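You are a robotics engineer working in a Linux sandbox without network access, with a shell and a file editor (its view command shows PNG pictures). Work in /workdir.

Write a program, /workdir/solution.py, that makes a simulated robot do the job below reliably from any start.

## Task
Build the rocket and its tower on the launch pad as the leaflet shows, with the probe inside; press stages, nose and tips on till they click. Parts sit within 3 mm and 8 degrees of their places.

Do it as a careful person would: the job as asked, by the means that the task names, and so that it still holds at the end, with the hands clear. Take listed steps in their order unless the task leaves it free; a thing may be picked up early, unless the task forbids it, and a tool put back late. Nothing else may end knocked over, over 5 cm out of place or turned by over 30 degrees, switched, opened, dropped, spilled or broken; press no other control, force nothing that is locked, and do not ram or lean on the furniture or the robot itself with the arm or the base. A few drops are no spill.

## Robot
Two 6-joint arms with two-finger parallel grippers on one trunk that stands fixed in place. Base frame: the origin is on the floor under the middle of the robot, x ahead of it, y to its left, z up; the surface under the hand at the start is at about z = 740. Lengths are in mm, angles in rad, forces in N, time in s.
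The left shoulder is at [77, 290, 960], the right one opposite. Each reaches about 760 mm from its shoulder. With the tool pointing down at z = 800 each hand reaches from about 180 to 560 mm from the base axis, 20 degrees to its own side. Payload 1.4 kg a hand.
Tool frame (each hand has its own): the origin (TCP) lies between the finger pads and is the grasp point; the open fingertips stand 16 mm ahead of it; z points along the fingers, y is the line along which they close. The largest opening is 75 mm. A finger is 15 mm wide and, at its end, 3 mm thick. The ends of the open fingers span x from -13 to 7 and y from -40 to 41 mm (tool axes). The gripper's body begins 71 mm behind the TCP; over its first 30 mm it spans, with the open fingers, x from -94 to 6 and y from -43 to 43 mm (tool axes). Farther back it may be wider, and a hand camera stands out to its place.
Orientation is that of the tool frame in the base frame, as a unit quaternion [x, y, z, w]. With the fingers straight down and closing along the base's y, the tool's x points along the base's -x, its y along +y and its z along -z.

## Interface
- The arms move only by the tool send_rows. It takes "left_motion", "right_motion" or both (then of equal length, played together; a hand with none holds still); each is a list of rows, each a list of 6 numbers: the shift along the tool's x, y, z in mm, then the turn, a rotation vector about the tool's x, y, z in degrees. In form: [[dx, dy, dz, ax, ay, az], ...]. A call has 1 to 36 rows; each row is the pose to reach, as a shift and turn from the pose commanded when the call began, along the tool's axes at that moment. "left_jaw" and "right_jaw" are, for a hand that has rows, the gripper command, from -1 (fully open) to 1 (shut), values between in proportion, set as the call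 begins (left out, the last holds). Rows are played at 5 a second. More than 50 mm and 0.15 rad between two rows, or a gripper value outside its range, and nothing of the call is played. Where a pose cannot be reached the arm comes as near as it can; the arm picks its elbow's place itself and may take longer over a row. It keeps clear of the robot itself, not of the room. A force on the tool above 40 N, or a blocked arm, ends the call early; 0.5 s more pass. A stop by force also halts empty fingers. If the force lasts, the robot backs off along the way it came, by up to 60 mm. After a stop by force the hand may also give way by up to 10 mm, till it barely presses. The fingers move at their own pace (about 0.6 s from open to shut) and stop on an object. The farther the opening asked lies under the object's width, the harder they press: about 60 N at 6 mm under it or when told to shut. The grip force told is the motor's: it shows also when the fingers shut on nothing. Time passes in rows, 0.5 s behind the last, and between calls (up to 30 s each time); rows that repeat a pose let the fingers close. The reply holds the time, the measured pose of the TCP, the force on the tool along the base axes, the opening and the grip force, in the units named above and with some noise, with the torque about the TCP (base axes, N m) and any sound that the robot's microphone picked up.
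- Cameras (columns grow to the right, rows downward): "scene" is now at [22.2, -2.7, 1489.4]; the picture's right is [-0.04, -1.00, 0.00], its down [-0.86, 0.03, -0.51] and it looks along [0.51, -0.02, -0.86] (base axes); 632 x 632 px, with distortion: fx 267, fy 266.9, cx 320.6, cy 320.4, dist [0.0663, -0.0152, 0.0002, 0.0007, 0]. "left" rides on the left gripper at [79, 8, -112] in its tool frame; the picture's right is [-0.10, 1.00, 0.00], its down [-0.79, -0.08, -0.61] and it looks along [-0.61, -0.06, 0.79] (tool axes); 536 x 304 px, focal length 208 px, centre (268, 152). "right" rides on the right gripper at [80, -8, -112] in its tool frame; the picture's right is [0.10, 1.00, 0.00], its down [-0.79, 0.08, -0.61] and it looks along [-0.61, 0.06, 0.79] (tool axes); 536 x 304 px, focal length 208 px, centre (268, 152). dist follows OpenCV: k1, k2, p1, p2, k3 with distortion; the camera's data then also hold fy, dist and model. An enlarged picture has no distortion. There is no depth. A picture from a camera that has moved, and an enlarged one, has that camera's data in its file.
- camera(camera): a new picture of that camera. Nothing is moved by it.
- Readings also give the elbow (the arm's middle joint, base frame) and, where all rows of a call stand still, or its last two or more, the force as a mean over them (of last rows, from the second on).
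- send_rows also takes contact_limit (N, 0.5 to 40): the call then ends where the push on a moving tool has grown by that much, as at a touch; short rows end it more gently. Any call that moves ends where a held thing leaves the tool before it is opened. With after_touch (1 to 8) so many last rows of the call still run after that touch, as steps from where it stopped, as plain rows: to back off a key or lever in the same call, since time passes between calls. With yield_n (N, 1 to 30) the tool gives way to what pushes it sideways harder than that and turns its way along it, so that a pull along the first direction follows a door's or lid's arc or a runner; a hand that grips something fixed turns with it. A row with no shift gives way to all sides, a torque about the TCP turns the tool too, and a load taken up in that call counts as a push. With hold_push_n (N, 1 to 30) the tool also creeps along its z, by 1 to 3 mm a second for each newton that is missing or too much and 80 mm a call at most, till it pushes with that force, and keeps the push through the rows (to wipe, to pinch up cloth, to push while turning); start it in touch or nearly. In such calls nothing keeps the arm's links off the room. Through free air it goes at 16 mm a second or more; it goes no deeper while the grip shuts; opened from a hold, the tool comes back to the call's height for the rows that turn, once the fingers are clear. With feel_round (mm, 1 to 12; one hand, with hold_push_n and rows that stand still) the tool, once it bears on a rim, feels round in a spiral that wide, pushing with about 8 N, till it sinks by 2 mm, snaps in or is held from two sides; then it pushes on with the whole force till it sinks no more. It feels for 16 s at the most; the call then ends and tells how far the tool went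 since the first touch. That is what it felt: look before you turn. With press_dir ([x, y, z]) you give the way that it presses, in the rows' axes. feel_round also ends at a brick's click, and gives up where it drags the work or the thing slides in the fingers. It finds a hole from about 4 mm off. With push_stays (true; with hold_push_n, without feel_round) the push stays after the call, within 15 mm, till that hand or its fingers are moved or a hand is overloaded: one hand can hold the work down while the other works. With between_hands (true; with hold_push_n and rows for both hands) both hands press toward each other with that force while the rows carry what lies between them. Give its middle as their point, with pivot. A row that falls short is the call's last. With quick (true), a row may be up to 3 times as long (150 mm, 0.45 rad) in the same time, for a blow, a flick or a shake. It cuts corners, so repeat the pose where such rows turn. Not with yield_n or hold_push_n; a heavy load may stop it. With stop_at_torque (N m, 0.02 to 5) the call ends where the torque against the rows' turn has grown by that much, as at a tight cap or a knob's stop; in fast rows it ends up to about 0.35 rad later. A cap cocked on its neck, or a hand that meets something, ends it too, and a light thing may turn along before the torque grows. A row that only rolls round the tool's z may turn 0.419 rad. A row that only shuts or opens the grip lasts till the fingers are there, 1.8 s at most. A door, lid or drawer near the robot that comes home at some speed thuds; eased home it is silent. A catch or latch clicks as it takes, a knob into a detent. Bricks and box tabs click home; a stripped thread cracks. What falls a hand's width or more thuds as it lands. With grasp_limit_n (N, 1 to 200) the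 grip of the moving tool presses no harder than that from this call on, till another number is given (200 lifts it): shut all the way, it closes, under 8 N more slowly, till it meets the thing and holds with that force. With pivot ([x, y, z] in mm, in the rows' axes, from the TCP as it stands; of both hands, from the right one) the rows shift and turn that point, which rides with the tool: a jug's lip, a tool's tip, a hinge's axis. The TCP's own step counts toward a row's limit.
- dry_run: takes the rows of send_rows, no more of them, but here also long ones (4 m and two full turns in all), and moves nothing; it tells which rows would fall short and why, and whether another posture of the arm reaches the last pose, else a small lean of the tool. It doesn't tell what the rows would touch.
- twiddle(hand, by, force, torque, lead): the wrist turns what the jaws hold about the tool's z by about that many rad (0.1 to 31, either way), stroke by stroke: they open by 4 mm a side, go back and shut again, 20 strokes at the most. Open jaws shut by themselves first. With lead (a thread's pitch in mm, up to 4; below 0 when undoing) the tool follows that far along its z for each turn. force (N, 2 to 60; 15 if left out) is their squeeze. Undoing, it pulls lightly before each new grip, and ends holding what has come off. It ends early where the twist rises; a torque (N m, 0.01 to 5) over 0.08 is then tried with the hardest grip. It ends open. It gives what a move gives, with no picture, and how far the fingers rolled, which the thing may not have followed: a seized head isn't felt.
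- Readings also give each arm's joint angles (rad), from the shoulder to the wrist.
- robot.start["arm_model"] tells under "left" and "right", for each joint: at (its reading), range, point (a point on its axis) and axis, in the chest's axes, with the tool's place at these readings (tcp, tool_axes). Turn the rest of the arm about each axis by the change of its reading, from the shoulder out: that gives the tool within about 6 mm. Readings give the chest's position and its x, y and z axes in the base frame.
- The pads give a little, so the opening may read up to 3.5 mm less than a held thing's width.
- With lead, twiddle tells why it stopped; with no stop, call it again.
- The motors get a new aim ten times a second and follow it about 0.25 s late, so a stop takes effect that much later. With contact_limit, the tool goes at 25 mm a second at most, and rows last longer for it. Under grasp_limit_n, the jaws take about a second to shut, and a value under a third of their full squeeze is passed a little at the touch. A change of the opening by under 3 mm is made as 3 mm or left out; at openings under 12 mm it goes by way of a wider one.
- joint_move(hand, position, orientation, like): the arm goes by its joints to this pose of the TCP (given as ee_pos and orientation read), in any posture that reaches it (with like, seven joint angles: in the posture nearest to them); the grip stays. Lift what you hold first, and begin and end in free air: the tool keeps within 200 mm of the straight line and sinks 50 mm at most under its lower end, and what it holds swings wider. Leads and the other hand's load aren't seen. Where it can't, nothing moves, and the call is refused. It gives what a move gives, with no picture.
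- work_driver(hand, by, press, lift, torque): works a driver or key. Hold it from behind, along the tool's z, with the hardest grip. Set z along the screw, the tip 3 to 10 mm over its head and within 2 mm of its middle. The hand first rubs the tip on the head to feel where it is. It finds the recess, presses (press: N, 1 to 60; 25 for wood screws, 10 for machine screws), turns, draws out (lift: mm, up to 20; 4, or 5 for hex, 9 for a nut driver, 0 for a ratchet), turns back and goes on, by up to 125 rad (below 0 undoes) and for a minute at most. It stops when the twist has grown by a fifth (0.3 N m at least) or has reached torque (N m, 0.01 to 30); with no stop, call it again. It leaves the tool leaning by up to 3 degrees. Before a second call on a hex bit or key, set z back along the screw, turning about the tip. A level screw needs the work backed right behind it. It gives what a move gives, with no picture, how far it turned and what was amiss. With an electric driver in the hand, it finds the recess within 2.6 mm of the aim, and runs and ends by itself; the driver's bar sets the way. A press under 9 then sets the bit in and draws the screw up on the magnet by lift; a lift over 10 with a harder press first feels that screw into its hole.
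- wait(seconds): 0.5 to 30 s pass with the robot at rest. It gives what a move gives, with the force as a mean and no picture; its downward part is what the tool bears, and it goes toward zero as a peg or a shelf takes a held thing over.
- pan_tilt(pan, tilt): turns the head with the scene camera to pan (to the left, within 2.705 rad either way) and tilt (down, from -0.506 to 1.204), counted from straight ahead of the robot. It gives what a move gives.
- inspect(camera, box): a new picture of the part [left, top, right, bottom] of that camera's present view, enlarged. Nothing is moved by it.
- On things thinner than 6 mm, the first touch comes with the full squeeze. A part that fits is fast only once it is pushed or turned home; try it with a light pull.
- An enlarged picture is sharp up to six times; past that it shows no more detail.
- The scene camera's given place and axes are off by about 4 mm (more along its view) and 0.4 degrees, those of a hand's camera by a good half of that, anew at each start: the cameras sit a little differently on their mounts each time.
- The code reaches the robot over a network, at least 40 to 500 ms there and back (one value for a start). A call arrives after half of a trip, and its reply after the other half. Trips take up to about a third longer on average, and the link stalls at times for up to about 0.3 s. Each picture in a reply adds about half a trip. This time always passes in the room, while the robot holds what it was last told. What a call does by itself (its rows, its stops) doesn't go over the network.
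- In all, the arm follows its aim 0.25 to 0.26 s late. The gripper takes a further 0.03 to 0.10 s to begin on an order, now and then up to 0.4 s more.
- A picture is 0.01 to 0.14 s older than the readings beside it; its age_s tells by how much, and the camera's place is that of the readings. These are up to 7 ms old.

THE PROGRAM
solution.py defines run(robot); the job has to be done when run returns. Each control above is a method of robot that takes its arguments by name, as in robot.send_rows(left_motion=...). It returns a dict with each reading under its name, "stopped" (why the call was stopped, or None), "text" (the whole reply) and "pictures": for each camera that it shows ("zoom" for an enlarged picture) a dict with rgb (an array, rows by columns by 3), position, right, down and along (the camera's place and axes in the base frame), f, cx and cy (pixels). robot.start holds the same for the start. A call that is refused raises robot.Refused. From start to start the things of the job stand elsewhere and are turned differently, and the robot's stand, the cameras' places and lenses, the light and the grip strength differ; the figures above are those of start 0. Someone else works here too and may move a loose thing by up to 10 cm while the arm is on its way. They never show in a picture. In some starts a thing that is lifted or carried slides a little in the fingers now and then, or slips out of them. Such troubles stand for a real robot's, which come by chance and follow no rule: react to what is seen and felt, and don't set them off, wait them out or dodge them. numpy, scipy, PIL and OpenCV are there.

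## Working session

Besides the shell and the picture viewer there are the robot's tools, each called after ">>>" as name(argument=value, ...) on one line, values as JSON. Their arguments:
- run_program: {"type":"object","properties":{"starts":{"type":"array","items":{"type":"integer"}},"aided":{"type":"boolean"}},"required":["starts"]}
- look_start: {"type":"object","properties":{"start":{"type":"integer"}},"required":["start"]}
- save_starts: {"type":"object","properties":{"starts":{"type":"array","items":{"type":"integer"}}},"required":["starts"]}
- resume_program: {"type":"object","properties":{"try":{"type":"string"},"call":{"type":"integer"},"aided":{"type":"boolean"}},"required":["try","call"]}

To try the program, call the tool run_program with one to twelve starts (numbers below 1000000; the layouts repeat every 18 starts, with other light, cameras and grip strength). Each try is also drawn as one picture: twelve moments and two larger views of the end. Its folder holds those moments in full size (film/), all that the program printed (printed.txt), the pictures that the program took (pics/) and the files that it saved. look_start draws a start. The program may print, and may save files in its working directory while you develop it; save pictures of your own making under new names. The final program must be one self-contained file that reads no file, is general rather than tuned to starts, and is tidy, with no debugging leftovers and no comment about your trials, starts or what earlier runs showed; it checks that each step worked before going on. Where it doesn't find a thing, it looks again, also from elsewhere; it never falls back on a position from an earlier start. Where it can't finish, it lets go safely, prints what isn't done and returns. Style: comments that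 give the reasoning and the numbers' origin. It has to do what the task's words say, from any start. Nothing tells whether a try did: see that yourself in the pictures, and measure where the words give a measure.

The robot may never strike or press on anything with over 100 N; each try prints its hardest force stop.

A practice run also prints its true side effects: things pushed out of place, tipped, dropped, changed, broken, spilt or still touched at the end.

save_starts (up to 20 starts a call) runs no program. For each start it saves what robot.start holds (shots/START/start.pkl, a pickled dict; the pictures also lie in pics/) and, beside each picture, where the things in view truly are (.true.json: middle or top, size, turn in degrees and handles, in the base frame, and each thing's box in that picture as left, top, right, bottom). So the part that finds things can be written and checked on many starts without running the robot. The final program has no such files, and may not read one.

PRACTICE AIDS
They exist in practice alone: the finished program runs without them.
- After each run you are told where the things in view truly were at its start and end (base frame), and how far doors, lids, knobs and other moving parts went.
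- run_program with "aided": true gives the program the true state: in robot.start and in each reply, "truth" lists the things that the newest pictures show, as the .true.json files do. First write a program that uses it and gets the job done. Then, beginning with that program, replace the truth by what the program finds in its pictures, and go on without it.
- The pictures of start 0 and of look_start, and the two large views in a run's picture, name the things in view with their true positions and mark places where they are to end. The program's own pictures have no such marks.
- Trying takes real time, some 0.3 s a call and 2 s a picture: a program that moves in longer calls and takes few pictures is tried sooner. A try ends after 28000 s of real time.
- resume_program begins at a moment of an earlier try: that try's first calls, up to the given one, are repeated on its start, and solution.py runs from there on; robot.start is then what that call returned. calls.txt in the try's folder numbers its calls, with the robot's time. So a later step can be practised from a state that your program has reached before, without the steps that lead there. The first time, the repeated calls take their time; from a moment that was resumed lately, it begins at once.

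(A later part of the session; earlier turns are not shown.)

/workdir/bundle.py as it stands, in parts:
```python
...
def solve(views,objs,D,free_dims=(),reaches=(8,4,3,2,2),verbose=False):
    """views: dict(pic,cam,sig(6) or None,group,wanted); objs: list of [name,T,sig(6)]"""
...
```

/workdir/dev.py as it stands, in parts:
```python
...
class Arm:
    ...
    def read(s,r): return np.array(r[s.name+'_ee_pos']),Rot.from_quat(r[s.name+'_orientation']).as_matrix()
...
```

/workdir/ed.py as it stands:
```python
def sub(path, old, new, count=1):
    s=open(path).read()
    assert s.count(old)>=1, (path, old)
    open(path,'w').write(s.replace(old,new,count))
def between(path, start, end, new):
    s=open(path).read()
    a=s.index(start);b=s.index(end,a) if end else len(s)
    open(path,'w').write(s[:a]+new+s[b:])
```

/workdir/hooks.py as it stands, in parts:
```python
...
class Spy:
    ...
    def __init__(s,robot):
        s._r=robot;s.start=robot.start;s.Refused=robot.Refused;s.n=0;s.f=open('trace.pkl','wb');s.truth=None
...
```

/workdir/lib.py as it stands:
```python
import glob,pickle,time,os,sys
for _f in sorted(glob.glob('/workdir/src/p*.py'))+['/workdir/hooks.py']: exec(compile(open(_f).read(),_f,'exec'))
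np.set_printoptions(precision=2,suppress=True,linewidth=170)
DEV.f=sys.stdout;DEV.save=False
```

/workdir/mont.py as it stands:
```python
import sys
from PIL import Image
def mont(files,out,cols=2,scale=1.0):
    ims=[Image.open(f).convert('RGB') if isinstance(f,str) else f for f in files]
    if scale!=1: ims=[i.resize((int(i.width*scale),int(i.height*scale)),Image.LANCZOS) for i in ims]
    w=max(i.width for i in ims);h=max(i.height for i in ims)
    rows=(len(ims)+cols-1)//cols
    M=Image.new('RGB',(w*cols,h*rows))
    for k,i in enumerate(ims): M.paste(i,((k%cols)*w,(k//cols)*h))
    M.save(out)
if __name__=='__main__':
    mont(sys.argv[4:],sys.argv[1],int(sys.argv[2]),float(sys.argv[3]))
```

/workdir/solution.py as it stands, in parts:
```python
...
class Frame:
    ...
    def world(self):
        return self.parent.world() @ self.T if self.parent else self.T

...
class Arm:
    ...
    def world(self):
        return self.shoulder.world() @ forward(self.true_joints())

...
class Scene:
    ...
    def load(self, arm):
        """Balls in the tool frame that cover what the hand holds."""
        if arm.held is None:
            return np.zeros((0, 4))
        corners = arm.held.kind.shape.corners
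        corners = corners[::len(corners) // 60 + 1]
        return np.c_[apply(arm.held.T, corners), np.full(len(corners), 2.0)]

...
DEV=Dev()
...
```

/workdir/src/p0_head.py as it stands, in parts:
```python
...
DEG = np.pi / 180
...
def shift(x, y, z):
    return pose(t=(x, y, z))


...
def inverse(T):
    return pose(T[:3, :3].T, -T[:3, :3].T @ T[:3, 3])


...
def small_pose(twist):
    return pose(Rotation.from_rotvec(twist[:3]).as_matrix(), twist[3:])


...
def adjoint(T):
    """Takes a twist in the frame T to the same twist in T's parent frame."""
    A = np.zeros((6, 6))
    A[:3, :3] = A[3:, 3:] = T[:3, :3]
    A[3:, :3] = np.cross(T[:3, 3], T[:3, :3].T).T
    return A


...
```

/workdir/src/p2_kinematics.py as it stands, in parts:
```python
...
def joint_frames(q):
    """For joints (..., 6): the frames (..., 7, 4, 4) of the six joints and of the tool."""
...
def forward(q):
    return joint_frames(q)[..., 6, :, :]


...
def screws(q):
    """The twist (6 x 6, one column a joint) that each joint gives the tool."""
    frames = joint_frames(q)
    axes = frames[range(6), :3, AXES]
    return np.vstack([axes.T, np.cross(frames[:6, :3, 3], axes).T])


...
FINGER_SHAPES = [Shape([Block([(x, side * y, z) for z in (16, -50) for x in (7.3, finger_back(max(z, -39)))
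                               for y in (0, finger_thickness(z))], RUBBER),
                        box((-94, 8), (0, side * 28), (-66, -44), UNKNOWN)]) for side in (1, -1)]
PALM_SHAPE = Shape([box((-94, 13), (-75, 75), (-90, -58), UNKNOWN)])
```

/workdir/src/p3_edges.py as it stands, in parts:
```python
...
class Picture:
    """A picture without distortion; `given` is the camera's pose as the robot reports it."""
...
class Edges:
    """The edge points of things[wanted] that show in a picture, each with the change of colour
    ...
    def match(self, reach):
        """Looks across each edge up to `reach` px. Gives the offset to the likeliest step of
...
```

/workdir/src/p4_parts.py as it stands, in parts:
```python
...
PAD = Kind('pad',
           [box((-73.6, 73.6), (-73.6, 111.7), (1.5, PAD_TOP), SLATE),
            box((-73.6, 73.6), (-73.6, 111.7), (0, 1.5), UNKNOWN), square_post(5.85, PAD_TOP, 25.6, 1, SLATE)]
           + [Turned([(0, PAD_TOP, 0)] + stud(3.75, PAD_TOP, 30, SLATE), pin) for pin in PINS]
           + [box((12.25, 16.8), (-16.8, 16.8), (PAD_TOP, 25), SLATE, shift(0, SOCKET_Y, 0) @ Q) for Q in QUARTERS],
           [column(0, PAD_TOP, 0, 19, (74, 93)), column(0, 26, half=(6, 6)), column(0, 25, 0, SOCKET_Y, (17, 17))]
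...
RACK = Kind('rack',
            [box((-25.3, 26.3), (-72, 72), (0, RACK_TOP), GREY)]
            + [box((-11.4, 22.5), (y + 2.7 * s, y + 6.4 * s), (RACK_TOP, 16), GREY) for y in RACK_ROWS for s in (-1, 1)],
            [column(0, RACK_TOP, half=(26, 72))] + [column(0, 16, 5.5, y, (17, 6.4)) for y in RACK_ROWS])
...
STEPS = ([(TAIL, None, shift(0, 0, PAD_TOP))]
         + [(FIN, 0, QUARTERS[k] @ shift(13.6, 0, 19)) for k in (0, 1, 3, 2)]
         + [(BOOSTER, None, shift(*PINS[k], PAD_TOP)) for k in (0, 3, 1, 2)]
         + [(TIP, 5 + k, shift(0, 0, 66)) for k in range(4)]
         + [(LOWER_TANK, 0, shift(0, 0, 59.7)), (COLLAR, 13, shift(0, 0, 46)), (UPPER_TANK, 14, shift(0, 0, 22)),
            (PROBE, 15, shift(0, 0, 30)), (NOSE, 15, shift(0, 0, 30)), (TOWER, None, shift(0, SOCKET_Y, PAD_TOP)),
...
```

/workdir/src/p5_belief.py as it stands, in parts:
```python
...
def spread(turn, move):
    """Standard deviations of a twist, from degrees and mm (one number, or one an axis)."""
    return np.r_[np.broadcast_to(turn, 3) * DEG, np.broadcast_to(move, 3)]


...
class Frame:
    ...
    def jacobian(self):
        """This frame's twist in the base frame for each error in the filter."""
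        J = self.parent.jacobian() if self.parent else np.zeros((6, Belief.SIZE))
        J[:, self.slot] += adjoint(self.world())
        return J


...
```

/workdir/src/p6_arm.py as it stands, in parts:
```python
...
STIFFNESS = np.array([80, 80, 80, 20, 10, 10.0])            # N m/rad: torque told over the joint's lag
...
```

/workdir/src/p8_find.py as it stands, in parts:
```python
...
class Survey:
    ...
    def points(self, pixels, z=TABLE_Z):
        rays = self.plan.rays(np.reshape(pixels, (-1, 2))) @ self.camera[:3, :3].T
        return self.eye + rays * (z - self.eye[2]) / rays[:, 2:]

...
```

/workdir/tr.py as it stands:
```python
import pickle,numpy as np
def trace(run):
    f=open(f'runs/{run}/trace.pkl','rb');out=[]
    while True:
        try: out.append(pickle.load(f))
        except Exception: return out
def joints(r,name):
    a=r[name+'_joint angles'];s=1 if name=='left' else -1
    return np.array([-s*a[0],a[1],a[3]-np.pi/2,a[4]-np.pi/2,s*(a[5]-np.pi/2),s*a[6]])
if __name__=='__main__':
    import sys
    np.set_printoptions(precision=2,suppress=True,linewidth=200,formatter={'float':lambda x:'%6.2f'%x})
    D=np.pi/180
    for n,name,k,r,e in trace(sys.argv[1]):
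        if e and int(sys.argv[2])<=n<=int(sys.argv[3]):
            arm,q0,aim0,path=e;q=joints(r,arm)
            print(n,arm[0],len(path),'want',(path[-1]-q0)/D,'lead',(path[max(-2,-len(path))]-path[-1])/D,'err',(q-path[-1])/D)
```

```bash
cd /workdir && sed -n 193,200p runs/022_start2/log.txt | cut -c1-250; python3 tr.py 022_start2 134 140; grep -n -B3 "did not get" runs/022_start3/log.txt | cut -c1-250
```

```text
== step 2 deliver fin right cost 4.2 lean 45 at [557.  18. 800.] seat short 18 t 228 call 134
    travel 69 [ 56  67  88 119 154 174 174 174 174 174 174 174 174 174 174 174 174 174 174 174 173 168 164 160 157 153 150 148 146 143 140 138  96  56  17]
!! SETBACK the right arm did not get where it was sent
      pic 40 padd:134/0.86/1.0 rackk:89/0.92/0.9 finn:19/0.71/0.3 taill:128/0.86/1.0 boosr:90/0.80/0.5 lowek:55/0.94/0.2 collr:18/0.92/0.1 uppek:117/0.76/0.3 tower:71/0.94/0.3 finn:74/0.71/0.1
      pic err fin [-2.58 -2.57 -0.06] tilt 0.93 0
== step 2 deliver fin right cost 7.05 lean 45 at [557.  18. 800.] seat short 18 t 238 call 139
    travel 7 [46 63 57 17]
      pic orient 741 0.87 [-0.09  0.06 -0.09 -0.31  0.49 -0.39]
135 r 36 want [-29.00  34.38 -76.39  53.09  70.26  93.32] lead [  0.00   0.00   0.00   0.00   0.00   0.00] err [ -0.17  -1.69  -0.33   0.53  -0.45  -0.50]
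136 r 1 want [  0.15   0.15  -0.52   0.58   1.22   1.28] lead [  0.00   0.00   0.00   0.00   0.00   0.00] err [ -0.20   1.31  -4.29   2.02  -0.96  -0.70]
138 r 4 want [  0.21   1.83  -5.38   3.54  -0.00   0.00] lead [ -0.25   1.51  -0.76   0.81   0.00   0.00] err [ -0.19   0.81  -1.43   0.83   0.01  -0.05]
140 r 8 want [  0.27  -3.29   8.99  -5.62   0.98   0.62] lead [ -0.03   1.31   0.85  -1.09   0.95  -0.78] err [ -0.26  -0.21   1.20  -0.34   0.22  -0.04]
977-!! SETBACK the upper tank is not between the fingers
978-    ## 608 send_rows stops so far: 2
979-    ## 609 joint_move stops so far: 2
980:!! SETBACK the left arm did not get where it was sent
--
1103-    travel 28 [ 17  17  33  59  95 108  97  87  80  76  73  55  38  32]
1104-    ## 671 send_rows stops so far: 2
1105-    ## 672 joint_move stops so far: 2
1106:!! SETBACK the left arm did not get where it was sent
```

```bash
cd /workdir && python3 - <<'E'
from tr import *
np.set_printoptions(precision=2,suppress=True,linewidth=200)
D=np.pi/180
for run,ns in (('022_start2',(135,136,137)),('022_start3',(607,608,609,610,670,671,672))):
  for n,name,k,r,e in trace(run):
    if n in ns:
        print(run,n,name,r['stopped'],[l for l in r['text'].split('\n') if not l.startswith(('left_','right_','chest','head'))])
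        if e:
            arm,q0,a0,path=e
            print('  q0',q0/D,'aim0',a0/D,'end',path[-1]/D,'got',joints(r,arm)/D, len(path), r[arm+'_contact_force'])
E
python3 mont.py tmp/m.png 3 1 runs/022_start2/ov/131.jpg runs/022_start2/ov/132.jpg runs/022_start2/ov/133.jpg runs/022_start2/ov/138.jpg runs/022_start2/ov/139.jpg runs/022_start2/ov/141.jpg
```

```text
022_start2 135 send_rows None ['clock: 258.8', "right joints allow a turn about the tool's z of: [0.0, -1.047]"]
  q0 [ 54.55  37.09  14.62 -86.49 -30.63 -37.3 ] aim0 [ 54.64  37.22  14.73 -86.44 -30.7  -37.43] end [ 25.55  71.47 -61.76 -33.41  39.63  56.02] got [ 25.38  69.79 -62.1  -32.88  39.18  55.52] 36 [0.7, -0.1, 1.1]
022_start2 136 send_rows None ['clock: 259.9', "right joints allow a turn about the tool's z of: [0.0, -1.047]"]
  q0 [ 25.43  69.82 -62.09 -32.89  39.15  55.51] aim0 [ 25.55  71.47 -61.76 -33.41  39.63  56.02] end [ 25.58  69.97 -62.62 -32.32  40.37  56.79] got [ 25.38  71.28 -66.91 -30.3   39.41  56.09] 1 [3.9, 1.5, 1.2]
022_start2 137 joint_move None ['clock: 260.8']
022_start3 607 inspect None ['3.45 times; it has an f, cx and cy of its own']
022_start3 608 send_rows None ['clock: 975.6', "left joints allow a turn about the tool's z of: [0.698, 0.0]", 'stops so far: 2']
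  q0 [ -0.75  79.93 -59.5  -35.68 -52.11 -71.71] aim0 [ -1.03  80.2  -58.56 -35.63 -52.36 -71.8 ] end [ -0.35  77.86 -66.74 -26.4  -52.04 -71.7 ] got [ -0.4   80.1  -73.33 -23.42 -52.13 -71.68] 8 [-2.6, -0.7, 1.8]
022_start3 609 joint_move None ['clock: 976.5', 'stops so far: 2']
022_start3 610 camera None ['taken']
022_start3 670 camera None ['taken']
022_start3 671 send_rows None ['clock: 1095.6', "left joints allow a turn about the tool's z of: [0.698, 0.0]", 'stops so far: 2']
  q0 [ -2.53  55.91 -18.89 -72.   -43.68 -43.71] aim0 [ -2.74  56.25 -19.5  -71.45 -43.7  -43.73] end [ -1.05  79.91 -68.61 -24.57 -52.57 -72.65] got [ -0.69  81.47 -72.7  -22.22 -51.78 -72.31] 23 [-1.6, 1.0, 0.6]
022_start3 672 joint_move None ['clock: 1096.5', 'stops so far: 2']
```

View /workdir/tmp/m.png

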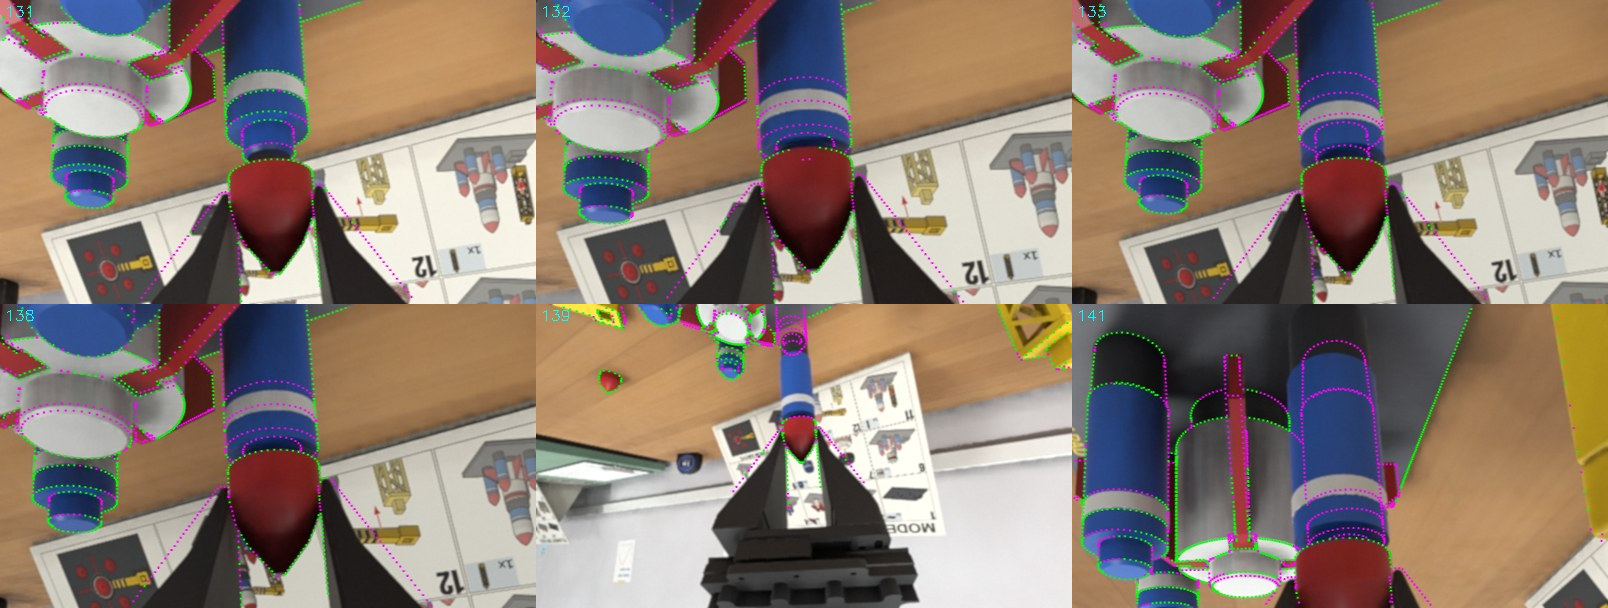

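```bash
cd /workdir && cat > t34.py <<'E'
from lib import *
from tr import trace,joints
np.set_printoptions(precision=2,suppress=True,linewidth=200,formatter={'float':lambda x:'%6.2f'%x})
for run in sys.argv[1:]:
  rows={'left':[],'right':[]}
  for n,name,k,r,e in trace(run):
    if name=='joint_move': rows[k['hand']].append((n,None))
    if e and name=='send_rows' and not r['stopped']:
        arm,q0,a0,path=e;q=joints(r,arm);aim=path[-1]
        T=forward(q);J=adjoint(shift(*-T[:3,3]))@screws(q)
        w=np.r_[r[arm+'_moment'],np.array(r[arm+'_contact_force'])/1000]
        lag=-J.T@w/STIFFNESS
        d=q+lag-aim
        if np.linalg.norm(r[arm+'_contact_force'])<6: rows[arm].append((n,d,J@d,q,T[:3,3]))
  for arm in rows:
    print(run,arm);grp=[]
    def flush():
        global grp
        if grp: print('  ',grp[0][0],grp[-1][0],len(grp),'dq',np.median([g[1] for g in grp],0)/DEG,'sd',np.std([g[1] for g in grp],0)/DEG,'tw',np.median([g[2] for g in grp],0)/spread(1,1),'q2',np.median([g[3][2] for g in grp])//DEG)
        grp=[]
    for x in rows[arm]:
        if x[1] is None: flush();print('   resync',x[0]);continue
        grp.append(x)
        if len(grp)==22: flush()
    flush()
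E
OMP_NUM_THREADS=1 python3 t34.py 022_start2 022_start3
```

```text
022_start2 left
   1 56 22 dq [ -0.05  -0.02   0.00  -0.11  -0.27   0.10] sd [  0.23   0.30   0.21   0.98   0.57   0.28] tw [ -0.36   0.26   0.06  -0.53  -0.90  -0.63] q2 5.0
   58 200 22 dq [  0.09  -0.22  -0.05   0.01  -0.21   0.09] sd [  0.19   0.55   0.49   1.50   0.61   0.35] tw [  0.03   0.25   0.12  -1.15   1.05   0.95] q2 -31.0
   204 415 22 dq [  0.03  -0.12  -0.14   0.01   0.08  -0.02] sd [  0.25   0.51   0.39   1.27   0.60   0.21] tw [ -0.18   0.08   0.07   0.12  -1.06   1.86] q2 -6.0
   418 480 22 dq [ -0.02  -0.11  -0.10  -0.05  -0.16   0.03] sd [  0.26   0.50   0.38   1.08   0.64   0.21] tw [ -0.09  -0.45  -0.10   0.28  -0.25   2.00] q2 -21.0
   482 527 22 dq [ -0.05  -0.07  -0.28  -0.69   0.03   0.06] sd [  0.20   0.42   0.58   1.41   0.61   0.37] tw [ -0.27  -0.68  -0.07   2.41   0.67   4.52] q2 -34.0
   533 542 7 dq [ -0.12  -0.11  -0.00  -0.08  -0.05  -0.02] sd [  0.25   0.43   0.31   1.17   0.59   0.38] tw [ -0.22   0.02  -0.01  -1.08  -1.70  -0.10] q2 -11.0
022_start2 right
   2 108 22 dq [ -0.04   0.06   0.23   0.25  -0.15   0.03] sd [  0.29   0.42   0.57   1.76   0.60   0.37] tw [  0.05   0.41   0.08  -1.32  -0.04  -1.23] q2 -47.0
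   110 136 19 dq [  0.16  -0.66  -0.19  -0.01  -0.18  -0.29] sd [  0.31   0.85   1.04   1.93   0.76   0.64] tw [  0.02  -0.57   0.08   1.28  -0.57   8.32] q2 -44.0
   resync 137
   138 167 22 dq [  0.05  -0.17   0.34   0.47   0.40  -0.22] sd [  0.35   0.56   0.94   1.67   0.96   0.59] tw [  0.05   0.42   0.04  -0.91  -0.06   0.75] q2 -54.0
   168 196 22 dq [ -0.13  -0.19   0.48  -0.26  -0.08  -0.06] sd [  0.29   0.62   0.91   1.95   0.80   0.60] tw [ -0.19  -0.10  -0.34   0.08  -2.70  -0.05] q2 -53.0
   198 232 22 dq [  0.05  -0.39   0.06   0.21   0.10  -0.01] sd [  0.28   0.58   0.83   2.00   0.52   0.67] tw [  0.55  -0.51  -0.17   1.39   0.99   2.20] q2 -48.0
   233 263 22 dq [  0.08   0.02  -0.02   0.57   0.14  -0.01] sd [  0.22   0.66   0.57   1.04   0.51   0.65] tw [  0.11   0.67   0.25  -2.35   1.28   0.60] q2 -8.0
   265 293 22 dq [  0.08  -0.13  -0.03  -0.17  -0.07  -0.07] sd [  0.24   0.28   0.29   0.81   0.64   0.23] tw [  0.30  -0.27   0.01   0.03   1.89   1.42] q2 -25.0
   294 327 22 dq [  0.18  -0.34  -0.16  -0.19   0.02  -0.18] sd [  0.23   0.45   0.34   0.86   0.55   0.21] tw [  0.50  -0.82   0.15   1.94   3.22   3.48] q2 -20.0
   328 382 22 dq [  0.08  -0.10   0.16   0.49   0.25  -0.16] sd [  0.28   0.55   0.64   1.67   0.48   0.29] tw [  0.17   0.33   0.05  -3.72   0.82   1.65] q2 -35.0
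   383 436 22 dq [  0.03  -0.02   0.45   0.75   0.67  -0.28] sd [  0.31   0.76   0.43   1.39   0.61   0.47] tw [  0.11   1.49   0.17  -5.71   0.31  -4.41] q2 -37.0
   438 532 22 dq [  0.10  -0.05   0.20   0.42   0.03  -0.01] sd [  0.23   0.49   0.32   0.89   0.64   0.24] tw [ -0.01   0.20  -0.01  -1.64  -0.06  -0.47] q2 2.0
   543 549 4 dq [ -0.21  -0.68   0.94  -0.30   0.03  -0.16] sd [  0.24   1.07   0.76   1.82   0.52   0.22] tw [  1.37  -1.07  -0.08   2.08   0.92   5.07] q2 -43.0
022_start3 left
   1 51 22 dq [ -0.06  -0.15   0.15   0.39   0.12  -0.01] sd [  0.19   0.58   0.67   1.35   0.62   0.29] tw [ -0.07   0.25   0.12  -1.37  -1.05  -0.03] q2 -30.0
   52 354 22 dq [  0.00  -0.19   0.17   0.05   0.15  -0.04] sd [  0.23   0.44   0.54   1.42   0.56   0.24] tw [  0.04  -0.01   0.20  -0.45   0.25   1.26] q2 -33.0
   355 535 22 dq [ -0.02  -0.08  -0.05   0.28   0.22  -0.04] sd [  0.33   0.46   0.46   0.92   0.62   0.36] tw [  0.07   0.03   0.10  -0.55  -0.37   1.91] q2 -35.0
   536 536 1 dq [ -0.46   0.11   0.07  -0.11  -0.82   0.02] sd [  0.00   0.00   0.00   0.00   0.00   0.00] tw [ -0.47   0.56  -0.85  -4.44  -5.42  -1.92] q2 -35.0
   resync 544
   545 608 17 dq [  0.19  -0.05  -0.08  -0.48   0.26  -0.07] sd [  0.31   0.78   1.65   1.42   0.89   0.50] tw [  0.37  -1.01   0.24   2.12   1.75   2.49] q2 -34.0
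   resync 609
   611 655 22 dq [ -0.03   0.08   0.14   0.74  -0.34   0.16] sd [  0.33   0.50   0.85   1.38   0.78   0.58] tw [ -0.35   0.93  -0.19  -3.36  -1.60  -2.77] q2 -10.0
   657 671 8 dq [ -0.01   0.14   0.24   0.47  -0.28   0.10] sd [  0.28   0.71   1.50   1.28   0.64   0.35] tw [ -0.27   0.26  -0.30  -1.25  -0.85   1.25] q2 -19.0
   resync 672
   673 674 2 dq [ -0.06   0.54   0.53  -0.00   0.59  -0.31] sd [  0.19   0.50   0.17   0.11   0.91   0.36] tw [ -0.58   1.29  -0.23  -0.21   2.39  -5.80] q2 -28.0
022_start3 right
   2 91 22 dq [  0.07   0.13   0.06  -0.01  -0.13   0.06] sd [  0.21   0.33   0.70   1.15   0.43   0.33] tw [  0.07   0.07   0.12  -0.99   0.96  -1.30] q2 5.0
   92 121 22 dq [  0.13  -0.21   0.06   0.49   0.03   0.08] sd [  0.19   0.50   0.42   1.20   0.56   0.31] tw [ -0.19   0.33   0.20  -1.75   0.23   1.09] q2 -34.0
   123 151 22 dq [ -0.02  -0.42  -0.45   1.30   0.32  -0.41] sd [  0.23   0.74   1.47   1.89   0.56   0.67] tw [ -0.27   0.51  -0.29  -3.46  -2.31   3.91] q2 -52.0
   152 184 22 dq [ -0.01   0.12   0.06   0.03  -0.27   0.02] sd [  0.19   0.53   0.21   0.62   0.72   0.24] tw [ -0.22  -0.18  -0.06   0.49  -0.97  -1.23] q2 -24.0
   185 215 22 dq [ -0.00   0.07   0.39   0.74  -0.20   0.01] sd [  0.18   0.68   0.44   1.14   0.71   0.57] tw [ -0.43   0.88   0.06  -4.18  -2.21  -2.69] q2 -13.0
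   217 243 22 dq [  0.11  -0.03   0.21   0.52  -0.30   0.05] sd [  0.24   0.44   0.49   0.76   0.60   0.30] tw [ -0.19   0.27   0.07  -2.50  -0.53  -0.15] q2 4.0
   244 274 22 dq [  0.04  -0.00   0.20   0.53   0.04  -0.12] sd [  0.22   0.42   0.36   0.62   0.58   0.28] tw [  0.08   0.34   0.09  -2.27   0.05  -1.42] q2 7.0
   275 308 22 dq [ -0.02  -0.07   0.10   0.74  -0.09   0.02] sd [  0.22   0.58   0.49   0.94   0.61   0.39] tw [ -0.15   0.58  -0.03  -3.29  -1.46  -0.73] q2 -27.0
   309 340 22 dq [ -0.02  -0.13   0.11   0.50  -0.28   0.06] sd [  0.16   0.53   0.44   1.22   0.70   0.45] tw [  0.26   0.65   0.12  -2.60   0.86  -0.66] q2 -21.0
   369 393 13 dq [  0.14   0.07   0.06   0.55  -0.13  -0.15] sd [  0.30   0.42   0.41   1.07   0.55   0.19] tw [  0.67   0.71  -0.06  -3.25   3.05  -1.62] q2 -24.0
   resync 402
   403 438 22 dq [  0.01   0.26   0.22   0.58   0.04  -0.08] sd [  0.26   0.32   0.35   0.96   0.55   0.27] tw [ -0.04   0.92  -0.05  -3.39  -0.73  -2.71] q2 -25.0
   444 484 22 dq [ -0.00   0.19   0.19   0.45   0.10  -0.04] sd [  0.18   0.29   0.29   0.86   0.55   0.25] tw [ -0.17   0.48   0.02  -1.57  -0.94  -1.88] q2 -14.0
   486 558 22 dq [  0.01   0.03  -0.15  -0.15   0.08  -0.09] sd [  0.24   0.30   0.32   0.71   0.58   0.23] tw [  0.26   0.26  -0.12  -0.34   0.21  -0.25] q2 -2.0
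   560 584 13 dq [ -0.04  -0.05  -0.22  -0.41  -0.10  -0.07] sd [  0.28   0.27   0.44   1.13   0.45   0.15] tw [  0.62  -0.87  -0.13   3.54   1.49   3.00] q2 -10.0
```

```bash
cd /workdir && cat > t35.py <<'E'
from lib import *
from tr import trace,joints
np.set_printoptions(precision=2,suppress=True,linewidth=200,formatter={'float':lambda x:'%6.2f'%x})
def reach(q): 
    f=joint_frames(q);return np.linalg.norm(f[3,:3,3]-f[1,:3,3])
for run in sys.argv[1:]:
  rows={'left':[],'right':[]}
  for n,name,k,r,e in trace(run):
    if e and name=='send_rows' and not r['stopped']:
        arm,q0,a0,path=e;q=joints(r,arm);aim=path[-1]
        if np.linalg.norm(r[arm+'_contact_force'])<6 and len(path)>1 and abs(aim-q0)[2]>.5*DEG: rows[arm].append((n,aim[2]/DEG,(q-aim)[2]/DEG,reach(q)-reach(aim),np.sign(path[-1][2]-path[-2][2])))
  for arm in rows:
    a=np.array(rows[arm]);print(run,arm)
    for lo,hi in ((-75,-60),(-60,-50),(-50,-40),(-40,-20),(-20,10),(10,90)):
        s=a[(a[:,1]>=lo)&(a[:,1]<hi)]
        if len(s): print('   ',lo,hi,len(s),'err deg',np.array([np.mean([np.median(s[s[:,4]==w,2]) for w in(-1,1) if (s[:,4]==w).any()]),s[:,2].std()]),'reach mm',np.array([np.mean([np.median(s[s[:,4]==w,3]) for w in(-1,1) if (s[:,4]==w).any()])]))
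E
OMP_NUM_THREADS=1 python3 t35.py 022_start1 022_start2 022_start3
```

```text
022_start1 left
    -60 -50 1 err deg [  1.39   0.00] reach mm [ -1.35]
    -50 -40 1 err deg [  0.20   0.00] reach mm [ -0.28]
    -40 -20 18 err deg [  0.24   0.59] reach mm [ -0.48]
    -20 10 37 err deg [ -0.14   0.56] reach mm [  0.38]
    10 90 43 err deg [ -0.04   0.37] reach mm [  0.13]
022_start1 right
    -75 -60 1 err deg [  1.19   0.00] reach mm [ -0.62]
    -50 -40 1 err deg [  0.56   0.00] reach mm [ -0.73]
    -40 -20 31 err deg [  0.19   0.63] reach mm [ -0.32]
    -20 10 58 err deg [  0.04   0.58] reach mm [ -0.11]
    10 90 43 err deg [ -0.09   0.54] reach mm [  0.35]
022_start2 left
    -50 -40 5 err deg [  0.09   0.71] reach mm [ -0.11]
    -40 -20 20 err deg [  0.13   0.82] reach mm [ -0.25]
    -20 10 34 err deg [ -0.04   0.43] reach mm [  0.09]
    10 90 9 err deg [ -0.10   0.23] reach mm [  0.34]
022_start2 right
    -75 -60 5 err deg [  0.52   1.10] reach mm [ -0.44]
    -60 -50 5 err deg [  0.95   0.74] reach mm [ -0.88]
    -50 -40 34 err deg [  0.33   0.93] reach mm [ -0.41]
    -40 -20 30 err deg [  0.06   0.58] reach mm [ -0.13]
    -20 10 33 err deg [ -0.00   0.50] reach mm [  0.01]
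    10 90 9 err deg [ -0.15   0.34] reach mm [  0.53]
022_start3 left
    -75 -60 8 err deg [  0.47   2.76] reach mm [ -0.27]
    -60 -50 3 err deg [  2.24   1.05] reach mm [ -1.68]
    -50 -40 7 err deg [  0.27   0.46] reach mm [ -0.38]
    -40 -20 21 err deg [ -0.08   0.69] reach mm [  0.17]
    -20 10 32 err deg [ -0.09   0.50] reach mm [  0.24]
    10 90 3 err deg [ -0.48   0.46] reach mm [  1.73]
022_start3 right
    -60 -50 2 err deg [ -0.43   0.04] reach mm [  0.32]
    -50 -40 12 err deg [ -0.41   0.67] reach mm [  0.47]
    -40 -20 38 err deg [  0.07   0.58] reach mm [ -0.14]
    -20 10 57 err deg [  0.03   0.65] reach mm [ -0.07]
    10 90 30 err deg [  0.06   0.26] reach mm [ -0.20]
```

```bash
cd /workdir && ls runs/022_start1/pics | wc -l; ls runs/022_start1/pics | head -8; ls runs/022_start1/pics | tail -4; ls runs/022_start1/ov | wc -l; head -c 600 runs/022_start1/pics/$(ls runs/022_start1/pics | grep json | sed -n 30p); echo; head -20 runs/022_start1/calls.txt | cut -c1-150; du -sh runs; df -h . | tail -1
```

```text
448
000_left.json
000_left.png
000_right.json
000_right.png
000_scene.json
000_scene.png
005_scene.json
005_scene.png
747_right.json
747_right.png
749_zoom.json
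749_zoom.png
211
{"position": [348.9, -7.0, 862.1], "right": [0.6148, 0.7882, 0.0261], "down": [0.2282, -0.2095, 0.9508], "along": [0.7549, -0.5786, -0.3087], "f": 427.7, "cx": 269.0, "cy": 216.7, "age_s": 0.03}
1 4.5 s send_rows
2 8.3 s send_rows
3 9.7 s pan_tilt
4 10.1 s camera
5 10.5 s inspect
6 11.0 s inspect
7 11.4 s inspect
8 11.9 s inspect
9 12.3 s inspect
10 12.8 s inspect
11 13.2 s inspect
12 13.6 s inspect
13 14.0 s inspect
14 14.5 s inspect
15 48.8 s send_rows
16 49.1 s camera
17 53.0 s send_rows
18 53.3 s camera
19 58.9 s send_rows
20 59.1 s camera
1.2G	runs
/dev/vda        252G  2.9G   79G   4% /
```

```bash
cd /workdir && cat > replay.py <<'E'
"""Replays a try with its own program; records the scene at each picture into runs/RUN/scenes.pkl."""
import sys,os,json,pickle,numpy as np
from PIL import Image
from tr import trace
run=sys.argv[1];D=f'/workdir/runs/{run}'
T=trace(run);start=int(run.split('start')[1])
def pic(n,name):
    d=json.load(open(f'{D}/pics/{n:03d}_{name}.json'));d['rgb']=np.array(Image.open(f'{D}/pics/{n:03d}_{name}.png').convert('RGB'));return d
class End(BaseException): pass
class R:
    class Refused(Exception): pass
    start=pickle.load(open(f'/workdir/shots/{start}/start.pkl','rb'));i=0
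    def __getattr__(s,name):
        def call(**k):
            if s.i>=len(T): raise End
            n,nm,kk,r,e=T[s.i];s.i+=1
            if nm!=name: print('diverged',n,nm,name);raise End
            r=dict(r)
            if name in('camera','inspect'):
                key='zoom' if name=='inspect' else k['camera'];r['pictures']={key:pic(n,key)};s.lastpic=(n,key)
                if name=='inspect' and k['box']!=kk['box']: print('box differs',n,k['box'],kk['box'])
            return r
        return call
os.makedirs(f'/tmp/rp/{run}',exist_ok=True);os.chdir(f'/tmp/rp/{run}')
G={};exec(compile(open(D+'/solution.py').read(),'solution','exec'),G)
r=R();out=[];DEV=G['DEV'];DEV.save=False;old=DEV.observed
def observed(job,p,camera,bodies):
    old(job,p,camera,bodies);arm=camera.parent
    if arm: out.append(dict(n=DEV.n,pic=r.lastpic,cam=camera.world()@p.turn,tool=arm.world(),opening=arm.opening,
        bodies=[(b.kind.name,b.world(),b.built,b is arm.held,getattr(b,'last',None) if b in bodies else None) for b in job.bodies()]))
DEV.observed=observed
try: G['run'](r)
except End: pass
pickle.dump(out,open(D+'/scenes.pkl','wb'));print(run,len(out))
E
ls shots | head -40 | tr '\n' ' '; (OMP_NUM_THREADS=1 timeout 560 python3 replay.py 022_start1 > tmp/rp1.txt 2>&1 & OMP_NUM_THREADS=1 timeout 560 python3 replay.py 022_start3 > tmp/rp3.txt 2>&1; wait); tail -n 5 tmp/rp1.txt tmp/rp3.txt
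```

```text
0 1 10 11 12 13 14 15 16 17 2 3 4 5 6 7 8 9 ==> tmp/rp1.txt <==
                                                                      ~~~^^^^^^^
  File "/workdir/replay.py", line 8, in pic
    d=json.load(open(f'{D}/pics/{n:03d}_{name}.json'));d['rgb']=np.array(Image.open(f'{D}/pics/{n:03d}_{name}.png').convert('RGB'));return d
                ~~~~^^^^^^^^^^^^^^^^^^^^^^^^^^^^^^^^^
FileNotFoundError: [Errno 2] No such file or directory: '/workdir/runs/022_start1/pics/004_scene.json'

==> tmp/rp3.txt <==
                                                                      ~~~^^^^^^^
  File "/workdir/replay.py", line 8, in pic
    d=json.load(open(f'{D}/pics/{n:03d}_{name}.json'));d['rgb']=np.array(Image.open(f'{D}/pics/{n:03d}_{name}.png').convert('RGB'));return d
                ~~~~^^^^^^^^^^^^^^^^^^^^^^^^^^^^^^^^^
FileNotFoundError: [Errno 2] No such file or directory: '/workdir/runs/022_start3/pics/004_scene.json'
```

```bash
cd /workdir && ls runs/022_start1/pics | grep json | head -30 | tr '\n' ' '; grep -c "camera\|inspect" runs/022_start1/calls.txt; grep "camera\|inspect" runs/022_start1/calls.txt | head -30 | cut -d' ' -f1 | tr '\n' ' '; tail -1 runs/022_start1/calls.txt
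```

```text
000_left.json 000_right.json 000_scene.json 005_scene.json 006_zoom.json 007_zoom.json 008_zoom.json 009_zoom.json 010_zoom.json 011_zoom.json 012_zoom.json 013_zoom.json 014_zoom.json 015_zoom.json 018_left.json 020_left.json 023_left.json 029_right.json 031_right.json 034_right.json 040_left.json 042_zoom.json 047_zoom.json 050_left.json 051_zoom.json 059_zoom.json 062_zoom.json 070_zoom.json 073_zoom.json 079_zoom.json 221
4 5 6 7 8 9 10 11 12 13 14 16 18 20 24 26 28 32 34 38 40 41 48 50 57 60 65 69 72 74 698 1300.7 s send_rows
```

```bash
cd /workdir && python3 - <<'E'
from ed import *
sub('replay.py',"""def pic(n,name):
    d=json.load(open(f'{D}/pics/{n:03d}_{name}.json'));d['rgb']=np.array(Image.open(f'{D}/pics/{n:03d}_{name}.png').convert('RGB'));return d""",
"""FILES=sorted((f[:-5] for f in os.listdir(D+'/pics') if f.endswith('json') and not f.startswith('000')),key=lambda f:int(f.split('_')[0]))
def pic(f):
    d=json.load(open(f'{D}/pics/{f}.json'));d['rgb']=np.array(Image.open(f'{D}/pics/{f}.png').convert('RGB'));return d""")
sub('replay.py',"r['pictures']={key:pic(n,key)};s.lastpic=(n,key)","s.lastpic=FILES.pop(0);r['pictures']={key:pic(s.lastpic)}")
sub('replay.py',";i=0",";i=0;truth=None")
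E
(OMP_NUM_THREADS=1 timeout 560 python3 replay.py 022_start1 > tmp/rp1.txt 2>&1 & OMP_NUM_THREADS=1 timeout 560 python3 replay.py 022_start3 > tmp/rp3.txt 2>&1; wait); tail -n 5 tmp/rp1.txt tmp/rp3.txt
```

```text
==> tmp/rp1.txt <==
Setback: the upper tank is not between the fingers
Setback: the upper tank is not between the fingers
Setback: the upper tank is not between the fingers
Not done: upper tank, probe, nose, tower, tower arm
022_start1 210

==> tmp/rp3.txt <==
Setback: the upper tank is not between the fingers
Setback: the upper tank is not between the fingers
Setback: the left arm did not get where it was sent
Not done: upper tank, probe, nose, tower, tower arm
022_start3 194
```

```bash
cd /workdir && (OMP_NUM_THREADS=1 timeout 560 python3 replay.py 022_start2 > tmp/rp2.txt 2>&1 &) ; cat > sc.py <<'E'
from lib import *
import json
from PIL import Image
KINDS={k.name:k for k in [PAD,RACK]+[s[0] for s in STEPS]}
def scenes(run): return pickle.load(open(f'/workdir/runs/{run}/scenes.pkl','rb'))
def load(run,s):
    f=f'/workdir/runs/{run}/pics/{s["pic"]}'
    d=json.load(open(f+'.json'));d['rgb']=np.array(Image.open(f+'.png').convert('RGB'))
    th=[(KINDS[b[0]].shape,b[1]) for b in s['bodies']]+[(sh,s['tool']@shift(0,side*s['opening']/2,0)) for sh,side in zip(FINGER_SHAPES,(1,-1))]+[(PALM_SHAPE,s['tool'])]
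    return Picture(d),th
E
python3 - <<'E'
from sc import *
for run in ('022_start1','022_start3'):
    for s in scenes(run):
        if 'zoom' in s['pic']:
            bad=[(b[0],b[4][0],round(b[4][1],2),'H' if b[3] else 'B' if b[2] else '') for b in s['bodies'] if b[4] and b[4][0]>30 and b[4][1]<.55 and not b[2]]
            if bad: print(run,s['n'],s['pic'],bad)
E
```

```text
022_start1 9 042_zoom [('tail', 411, np.float64(0.52), '')]
022_start1 10 047_zoom [('tail', 413, np.float64(0.48), 'H')]
022_start1 12 051_zoom [('tail', 422, np.float64(0.54), 'H')]
022_start1 13 059_zoom [('tail', 421, np.float64(0.54), 'H')]
022_start1 14 062_zoom [('tail', 423, np.float64(0.52), 'H')]
022_start1 15 070_zoom [('tail', 421, np.float64(0.53), 'H')]
022_start1 16 073_zoom [('tail', 421, np.float64(0.54), 'H')]
022_start1 20 090_zoom [('rack', 296, np.float64(0.51), '')]
022_start1 35 155_zoom [('rack', 545, np.float64(0.49), '')]
022_start1 43 189_zoom [('rack', 450, np.float64(0.52), '')]
022_start1 53 231_zoom [('fin', 133, np.float64(0.05), '')]
022_start1 60 255_zoom [('fin', 134, np.float64(0.37), '')]
022_start1 77 306_zoom [('booster', 204, np.float64(0.51), 'H')]
022_start1 78 308_zoom [('booster', 207, np.float64(0.54), 'H')]
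022_start1 79 314_zoom [('booster', 154, np.float64(0.46), 'H')]
022_start1 92 357_zoom [('booster', 282, np.float64(0.49), '')]
022_start1 93 361_zoom [('booster', 254, np.float64(0.5), 'H')]
022_start1 96 366_zoom [('booster', 269, np.float64(0.51), 'H')]
022_start1 97 371_zoom [('booster', 267, np.float64(0.48), 'H')]
022_start1 98 378_zoom [('booster', 271, np.float64(0.52), 'H')]
022_start1 105 399_zoom [('booster', 260, np.float64(0.42), 'H')]
022_start1 106 403_zoom [('booster', 261, np.float64(0.47), 'H')]
022_start1 167 633_zoom [('upper tank', 339, np.float64(0.49), 'H')]
022_start1 169 636_zoom [('upper tank', 349, np.float64(0.4), 'H')]
022_start1 172 641_zoom [('upper tank', 341, np.float64(0.4), 'H')]
022_start1 175 651_zoom [('upper tank', 351, np.float64(0.52), '')]
022_start1 176 656_zoom [('upper tank', 339, np.float64(0.45), 'H')]
022_start1 178 659_zoom [('upper tank', 349, np.float64(0.41), 'H')]
022_start1 181 665_zoom [('upper tank', 341, np.float64(0.42), 'H')]
022_start1 184 675_zoom [('upper tank', 369, np.float64(0.53), '')]
022_start1 185 679_zoom [('upper tank', 340, np.float64(0.43), 'H')]
022_start1 187 682_zoom [('upper tank', 342, np.float64(0.47), 'H')]
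022_start1 191 696_zoom [('upper tank', 337, np.float64(0.35), 'H')]
022_start1 193 699_zoom [('upper tank', 338, np.float64(0.41), 'H')]
022_start1 196 710_zoom [('upper tank', 368, np.float64(0.51), '')]
022_start1 197 714_zoom [('upper tank', 339, np.float64(0.47), 'H')]
022_start1 199 717_zoom [('upper tank', 347, np.float64(0.28), 'H')]
022_start1 202 723_zoom [('upper tank', 339, np.float64(0.36), 'H')]
022_start1 203 729_zoom [('upper tank', 373, np.float64(0.54), '')]
022_start1 205 736_zoom [('upper tank', 373, np.float64(0.38), '')]
022_start1 208 743_zoom [('upper tank', 369, np.float64(0.25), '')]
022_start1 211 749_zoom [('upper tank', 373, np.float64(0.24), '')]
022_start3 18 088_zoom [('rack', 248, np.float64(0.39), '')]
022_start3 27 133_zoom [('rack', 409, np.float64(0.52), '')]
022_start3 47 225_zoom [('rack', 389, np.float64(0.5), '')]
022_start3 65 299_zoom [('booster', 236, np.float64(0.51), 'H')]
022_start3 66 301_zoom [('booster', 180, np.float64(0.39), 'H')]
022_start3 67 306_zoom [('booster', 195, np.float64(0.43), 'H')]
022_start3 68 314_zoom [('booster', 130, np.float64(0.32), 'H')]
022_start3 89 383_zoom [('booster', 304, np.float64(0.51), '')]
022_start3 92 390_zoom [('booster', 262, np.float64(0.5), 'H')]
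022_start3 93 392_zoom [('booster', 244, np.float64(0.47), 'H')]
022_start3 94 396_zoom [('booster', 241, np.float64(0.47), 'H')]
022_start3 152 620_zoom [('collar', 197, np.float64(0.55), 'H')]
022_start3 155 637_zoom [('upper tank', 170, np.float64(0.21), '')]
022_start3 158 643_zoom [('upper tank', 315, np.float64(0.2), '')]
022_start3 161 650_zoom [('upper tank', 166, np.float64(0.19), '')]
022_start3 164 656_zoom [('upper tank', 184, np.float64(0.32), '')]
022_start3 167 663_zoom [('upper tank', 171, np.float64(0.21), '')]
022_start3 170 669_zoom [('upper tank', 162, np.float64(0.25), '')]
022_start3 173 675_zoom [('upper tank', 316, np.float64(0.13), '')]
022_start3 176 682_zoom [('upper tank', 168, np.float64(0.2), '')]
022_start3 179 688_zoom [('upper tank', 161, np.float64(0.26), '')]
022_start3 182 694_zoom [('upper tank', 168, np.float64(0.19), '')]
022_start3 185 700_zoom [('upper tank', 167, np.float64(0.19), '')]
022_start3 188 706_zoom [('upper tank', 267, np.float64(0.24), '')]
022_start3 191 713_zoom [('upper tank', 171, np.float64(0.19), '')]
022_start3 194 719_zoom [('upper tank', 170, np.float64(0.21), '')]
```

```bash
cd /workdir && python3 mont.py tmp/m.png 3 1 runs/022_start1/ov/169.jpg runs/022_start1/ov/199.jpg runs/022_start1/ov/208.jpg runs/022_start3/ov/155.jpg runs/022_start3/ov/158.jpg runs/022_start3/ov/068.jpg
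```

```text
(no output)
```

View /workdir/tmp/m.png

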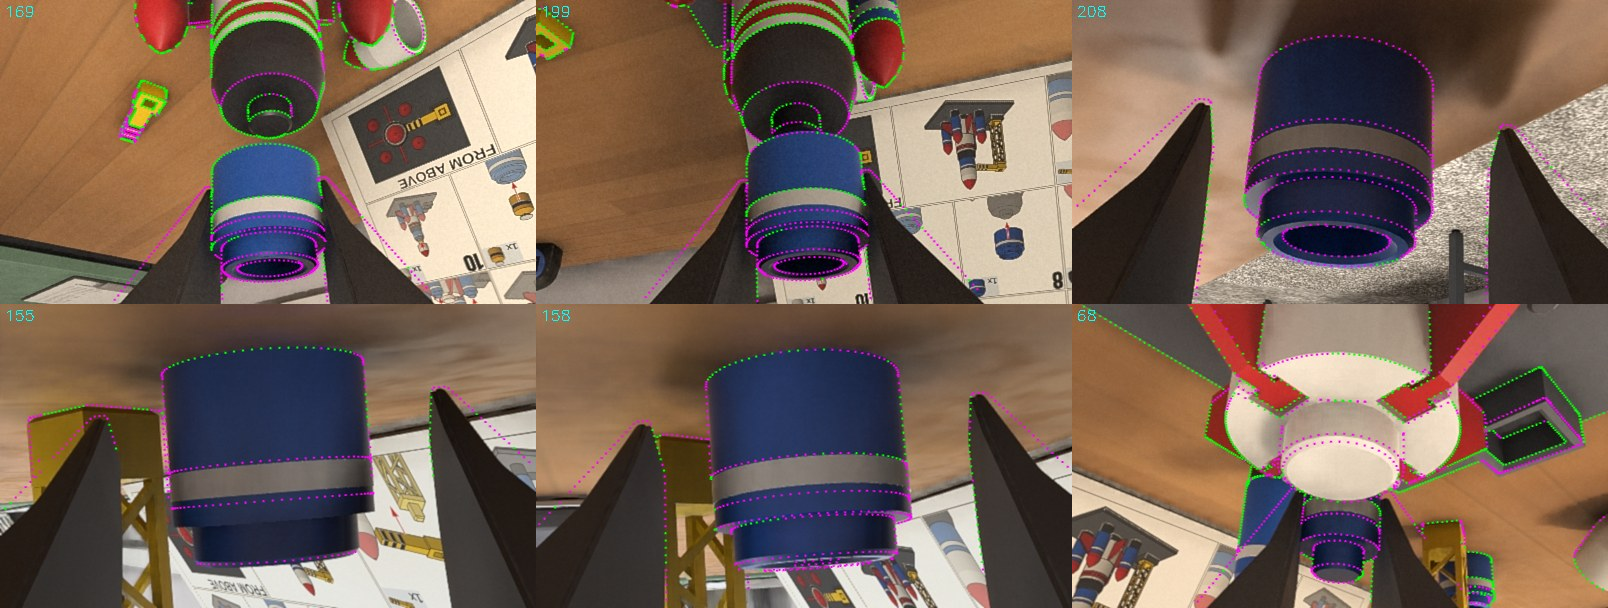

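```bash
cd /workdir && cat > turnfit.py <<'E'
"""Bundle fit of a turned part's outline from close-ups."""
from sc import *
def run(name,runs,minpts=120,iters=3):
    kind=KINDS[name];S=kind.shape.solids[0];n=len(S.r);data=[]
    for run in runs:
        for s in scenes(run):
            if 'zoom' not in s['pic']: continue
            for i,b in enumerate(s['bodies']):
                if b[0]==name and b[4] and b[4][0]>minpts and b[4][1]>.15 and not b[2]:
                    p,th=load(run,s);data.append([p,th,s['cam'],i])
    data=data[::len(data)//45+1]
    r0,z0=S.r.copy(),S.z.copy()
    for it in range(iters):
        H=np.eye(2*n)/.7**2;g=-np.r_[S.r-r0,S.z-z0]/.7**2;res=[]
        H[n+1,n+1]+=1e4;g[n+1]-=1e4*(S.z[1]-z0[1])
        big=np.flatnonzero(r0==r0.max())
        H[big,big]+=3e3;g[big]-=3e3*(S.r-r0)[big]
        for d in data:
            p,th,cam,i=d;tw=np.zeros(6);W=np.diag(spread(2,1.5)**-2)
            for k,reach in enumerate((7,5,4,3) if it==0 else (4,3)):
                E=Edges(p,cam,th,[i]);off,st=E.match(reach);T=th[i][1]
                noise=max(.7,reach/3.5);w=st*(st>.08)/(1+(off/noise)**2)**2/noise**2/4
                J=E.jacobian()@adjoint(inverse(cam)@T)
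                A=J.T@(J*w[:,None])+W
                step=np.linalg.solve(A,J.T@(w*off));th[i]=(th[i][0],T@small_pose(step))
            rr=np.hypot(*E.points[:,:2].T);zz=E.points[:,2]
            t=np.clip(((rr[:,None]-S.r[:-1])*S.dr+(zz[:,None]-S.z[:-1])*S.dz)/(S.dr**2+S.dz**2+1e-9),0,1)
            k=np.hypot(rr[:,None]-S.r[:-1]-t*S.dr,zz[:,None]-S.z[:-1]-t*S.dz).argmin(1);t=t[np.arange(len(k)),k]
            Wt=np.zeros((len(k),n));Wt[np.arange(len(k)),k]=1-t;Wt[np.arange(len(k)),k+1]=t
            rad=(J[:,3:5]*E.points[:,:2]).sum(1)/(rr+1e-9)
            B=np.c_[Wt*rad[:,None],Wt*J[:,5:6]]
            C=B.T@(J*w[:,None]);Ai=np.linalg.inv(A)
            H+=B.T@(B*w[:,None])-C@Ai@C.T;g+=B.T@(w*off)-C@Ai@J.T@(w*off);res.append(np.mean((st>.1)&(abs(off)<1.3)))
        x=np.linalg.solve(H,g);S.r=S.r+x[:n];S.z=S.z+x[n:];S.r[r0==0]=0
        flat=np.flatnonzero(np.abs(np.diff(z0))<.05)
        sd=np.sqrt(np.diag(np.linalg.inv(H)))
        for k in flat:
            w=sd[n+k:n+k+2]**-2;S.z[k:k+2]=S.z[k:k+2]@w/w.sum()
        S.dr,S.dz=np.diff(S.r),np.diff(S.z);kind.shape.__init__(kind.shape.solids)
        print(name,len(data),'met',np.mean(res).round(2))
    for k in range(n): print('   r %5.1f -> %6.2f +-%.2f   z %5.1f -> %6.2f +-%.2f'%(r0[k],S.r[k],sd[k],z0[k],S.z[k],sd[n+k]))
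if __name__=='__main__':
    runs=sys.argv[1].split(',')
    for name in sys.argv[2:]: run(name,runs,60 if name=='tip' else 120)
E
cat tmp/rp2.txt | tail -2; OMP_NUM_THREADS=1 python3 turnfit.py 022_start1,022_start2,022_start3 "upper tank" booster "lower tank" collar tip
```

```text
Traceback (most recent call last):
  File "/workdir/turnfit.py", line 44, in <module>
    for name in sys.argv[2:]: run(name,runs,60 if name=='tip' else 120)
                              ~~~^^^^^^^^^^^^^^^^^^^^^^^^^^^^^^^^^^^^^^
  File "/workdir/turnfit.py", line 6, in run
    for s in scenes(run):
             ~~~~~~^^^^^
  File "/workdir/sc.py", line 5, in scenes
    def scenes(run): return pickle.load(open(f'/workdir/runs/{run}/scenes.pkl','rb'))
                                        ~~~~^^^^^^^^^^^^^^^^^^^^^^^^^^^^^^^^^^^^^^^^
FileNotFoundError: [Errno 2] No such file or directory: '/workdir/runs/022_start2/scenes.pkl'
```

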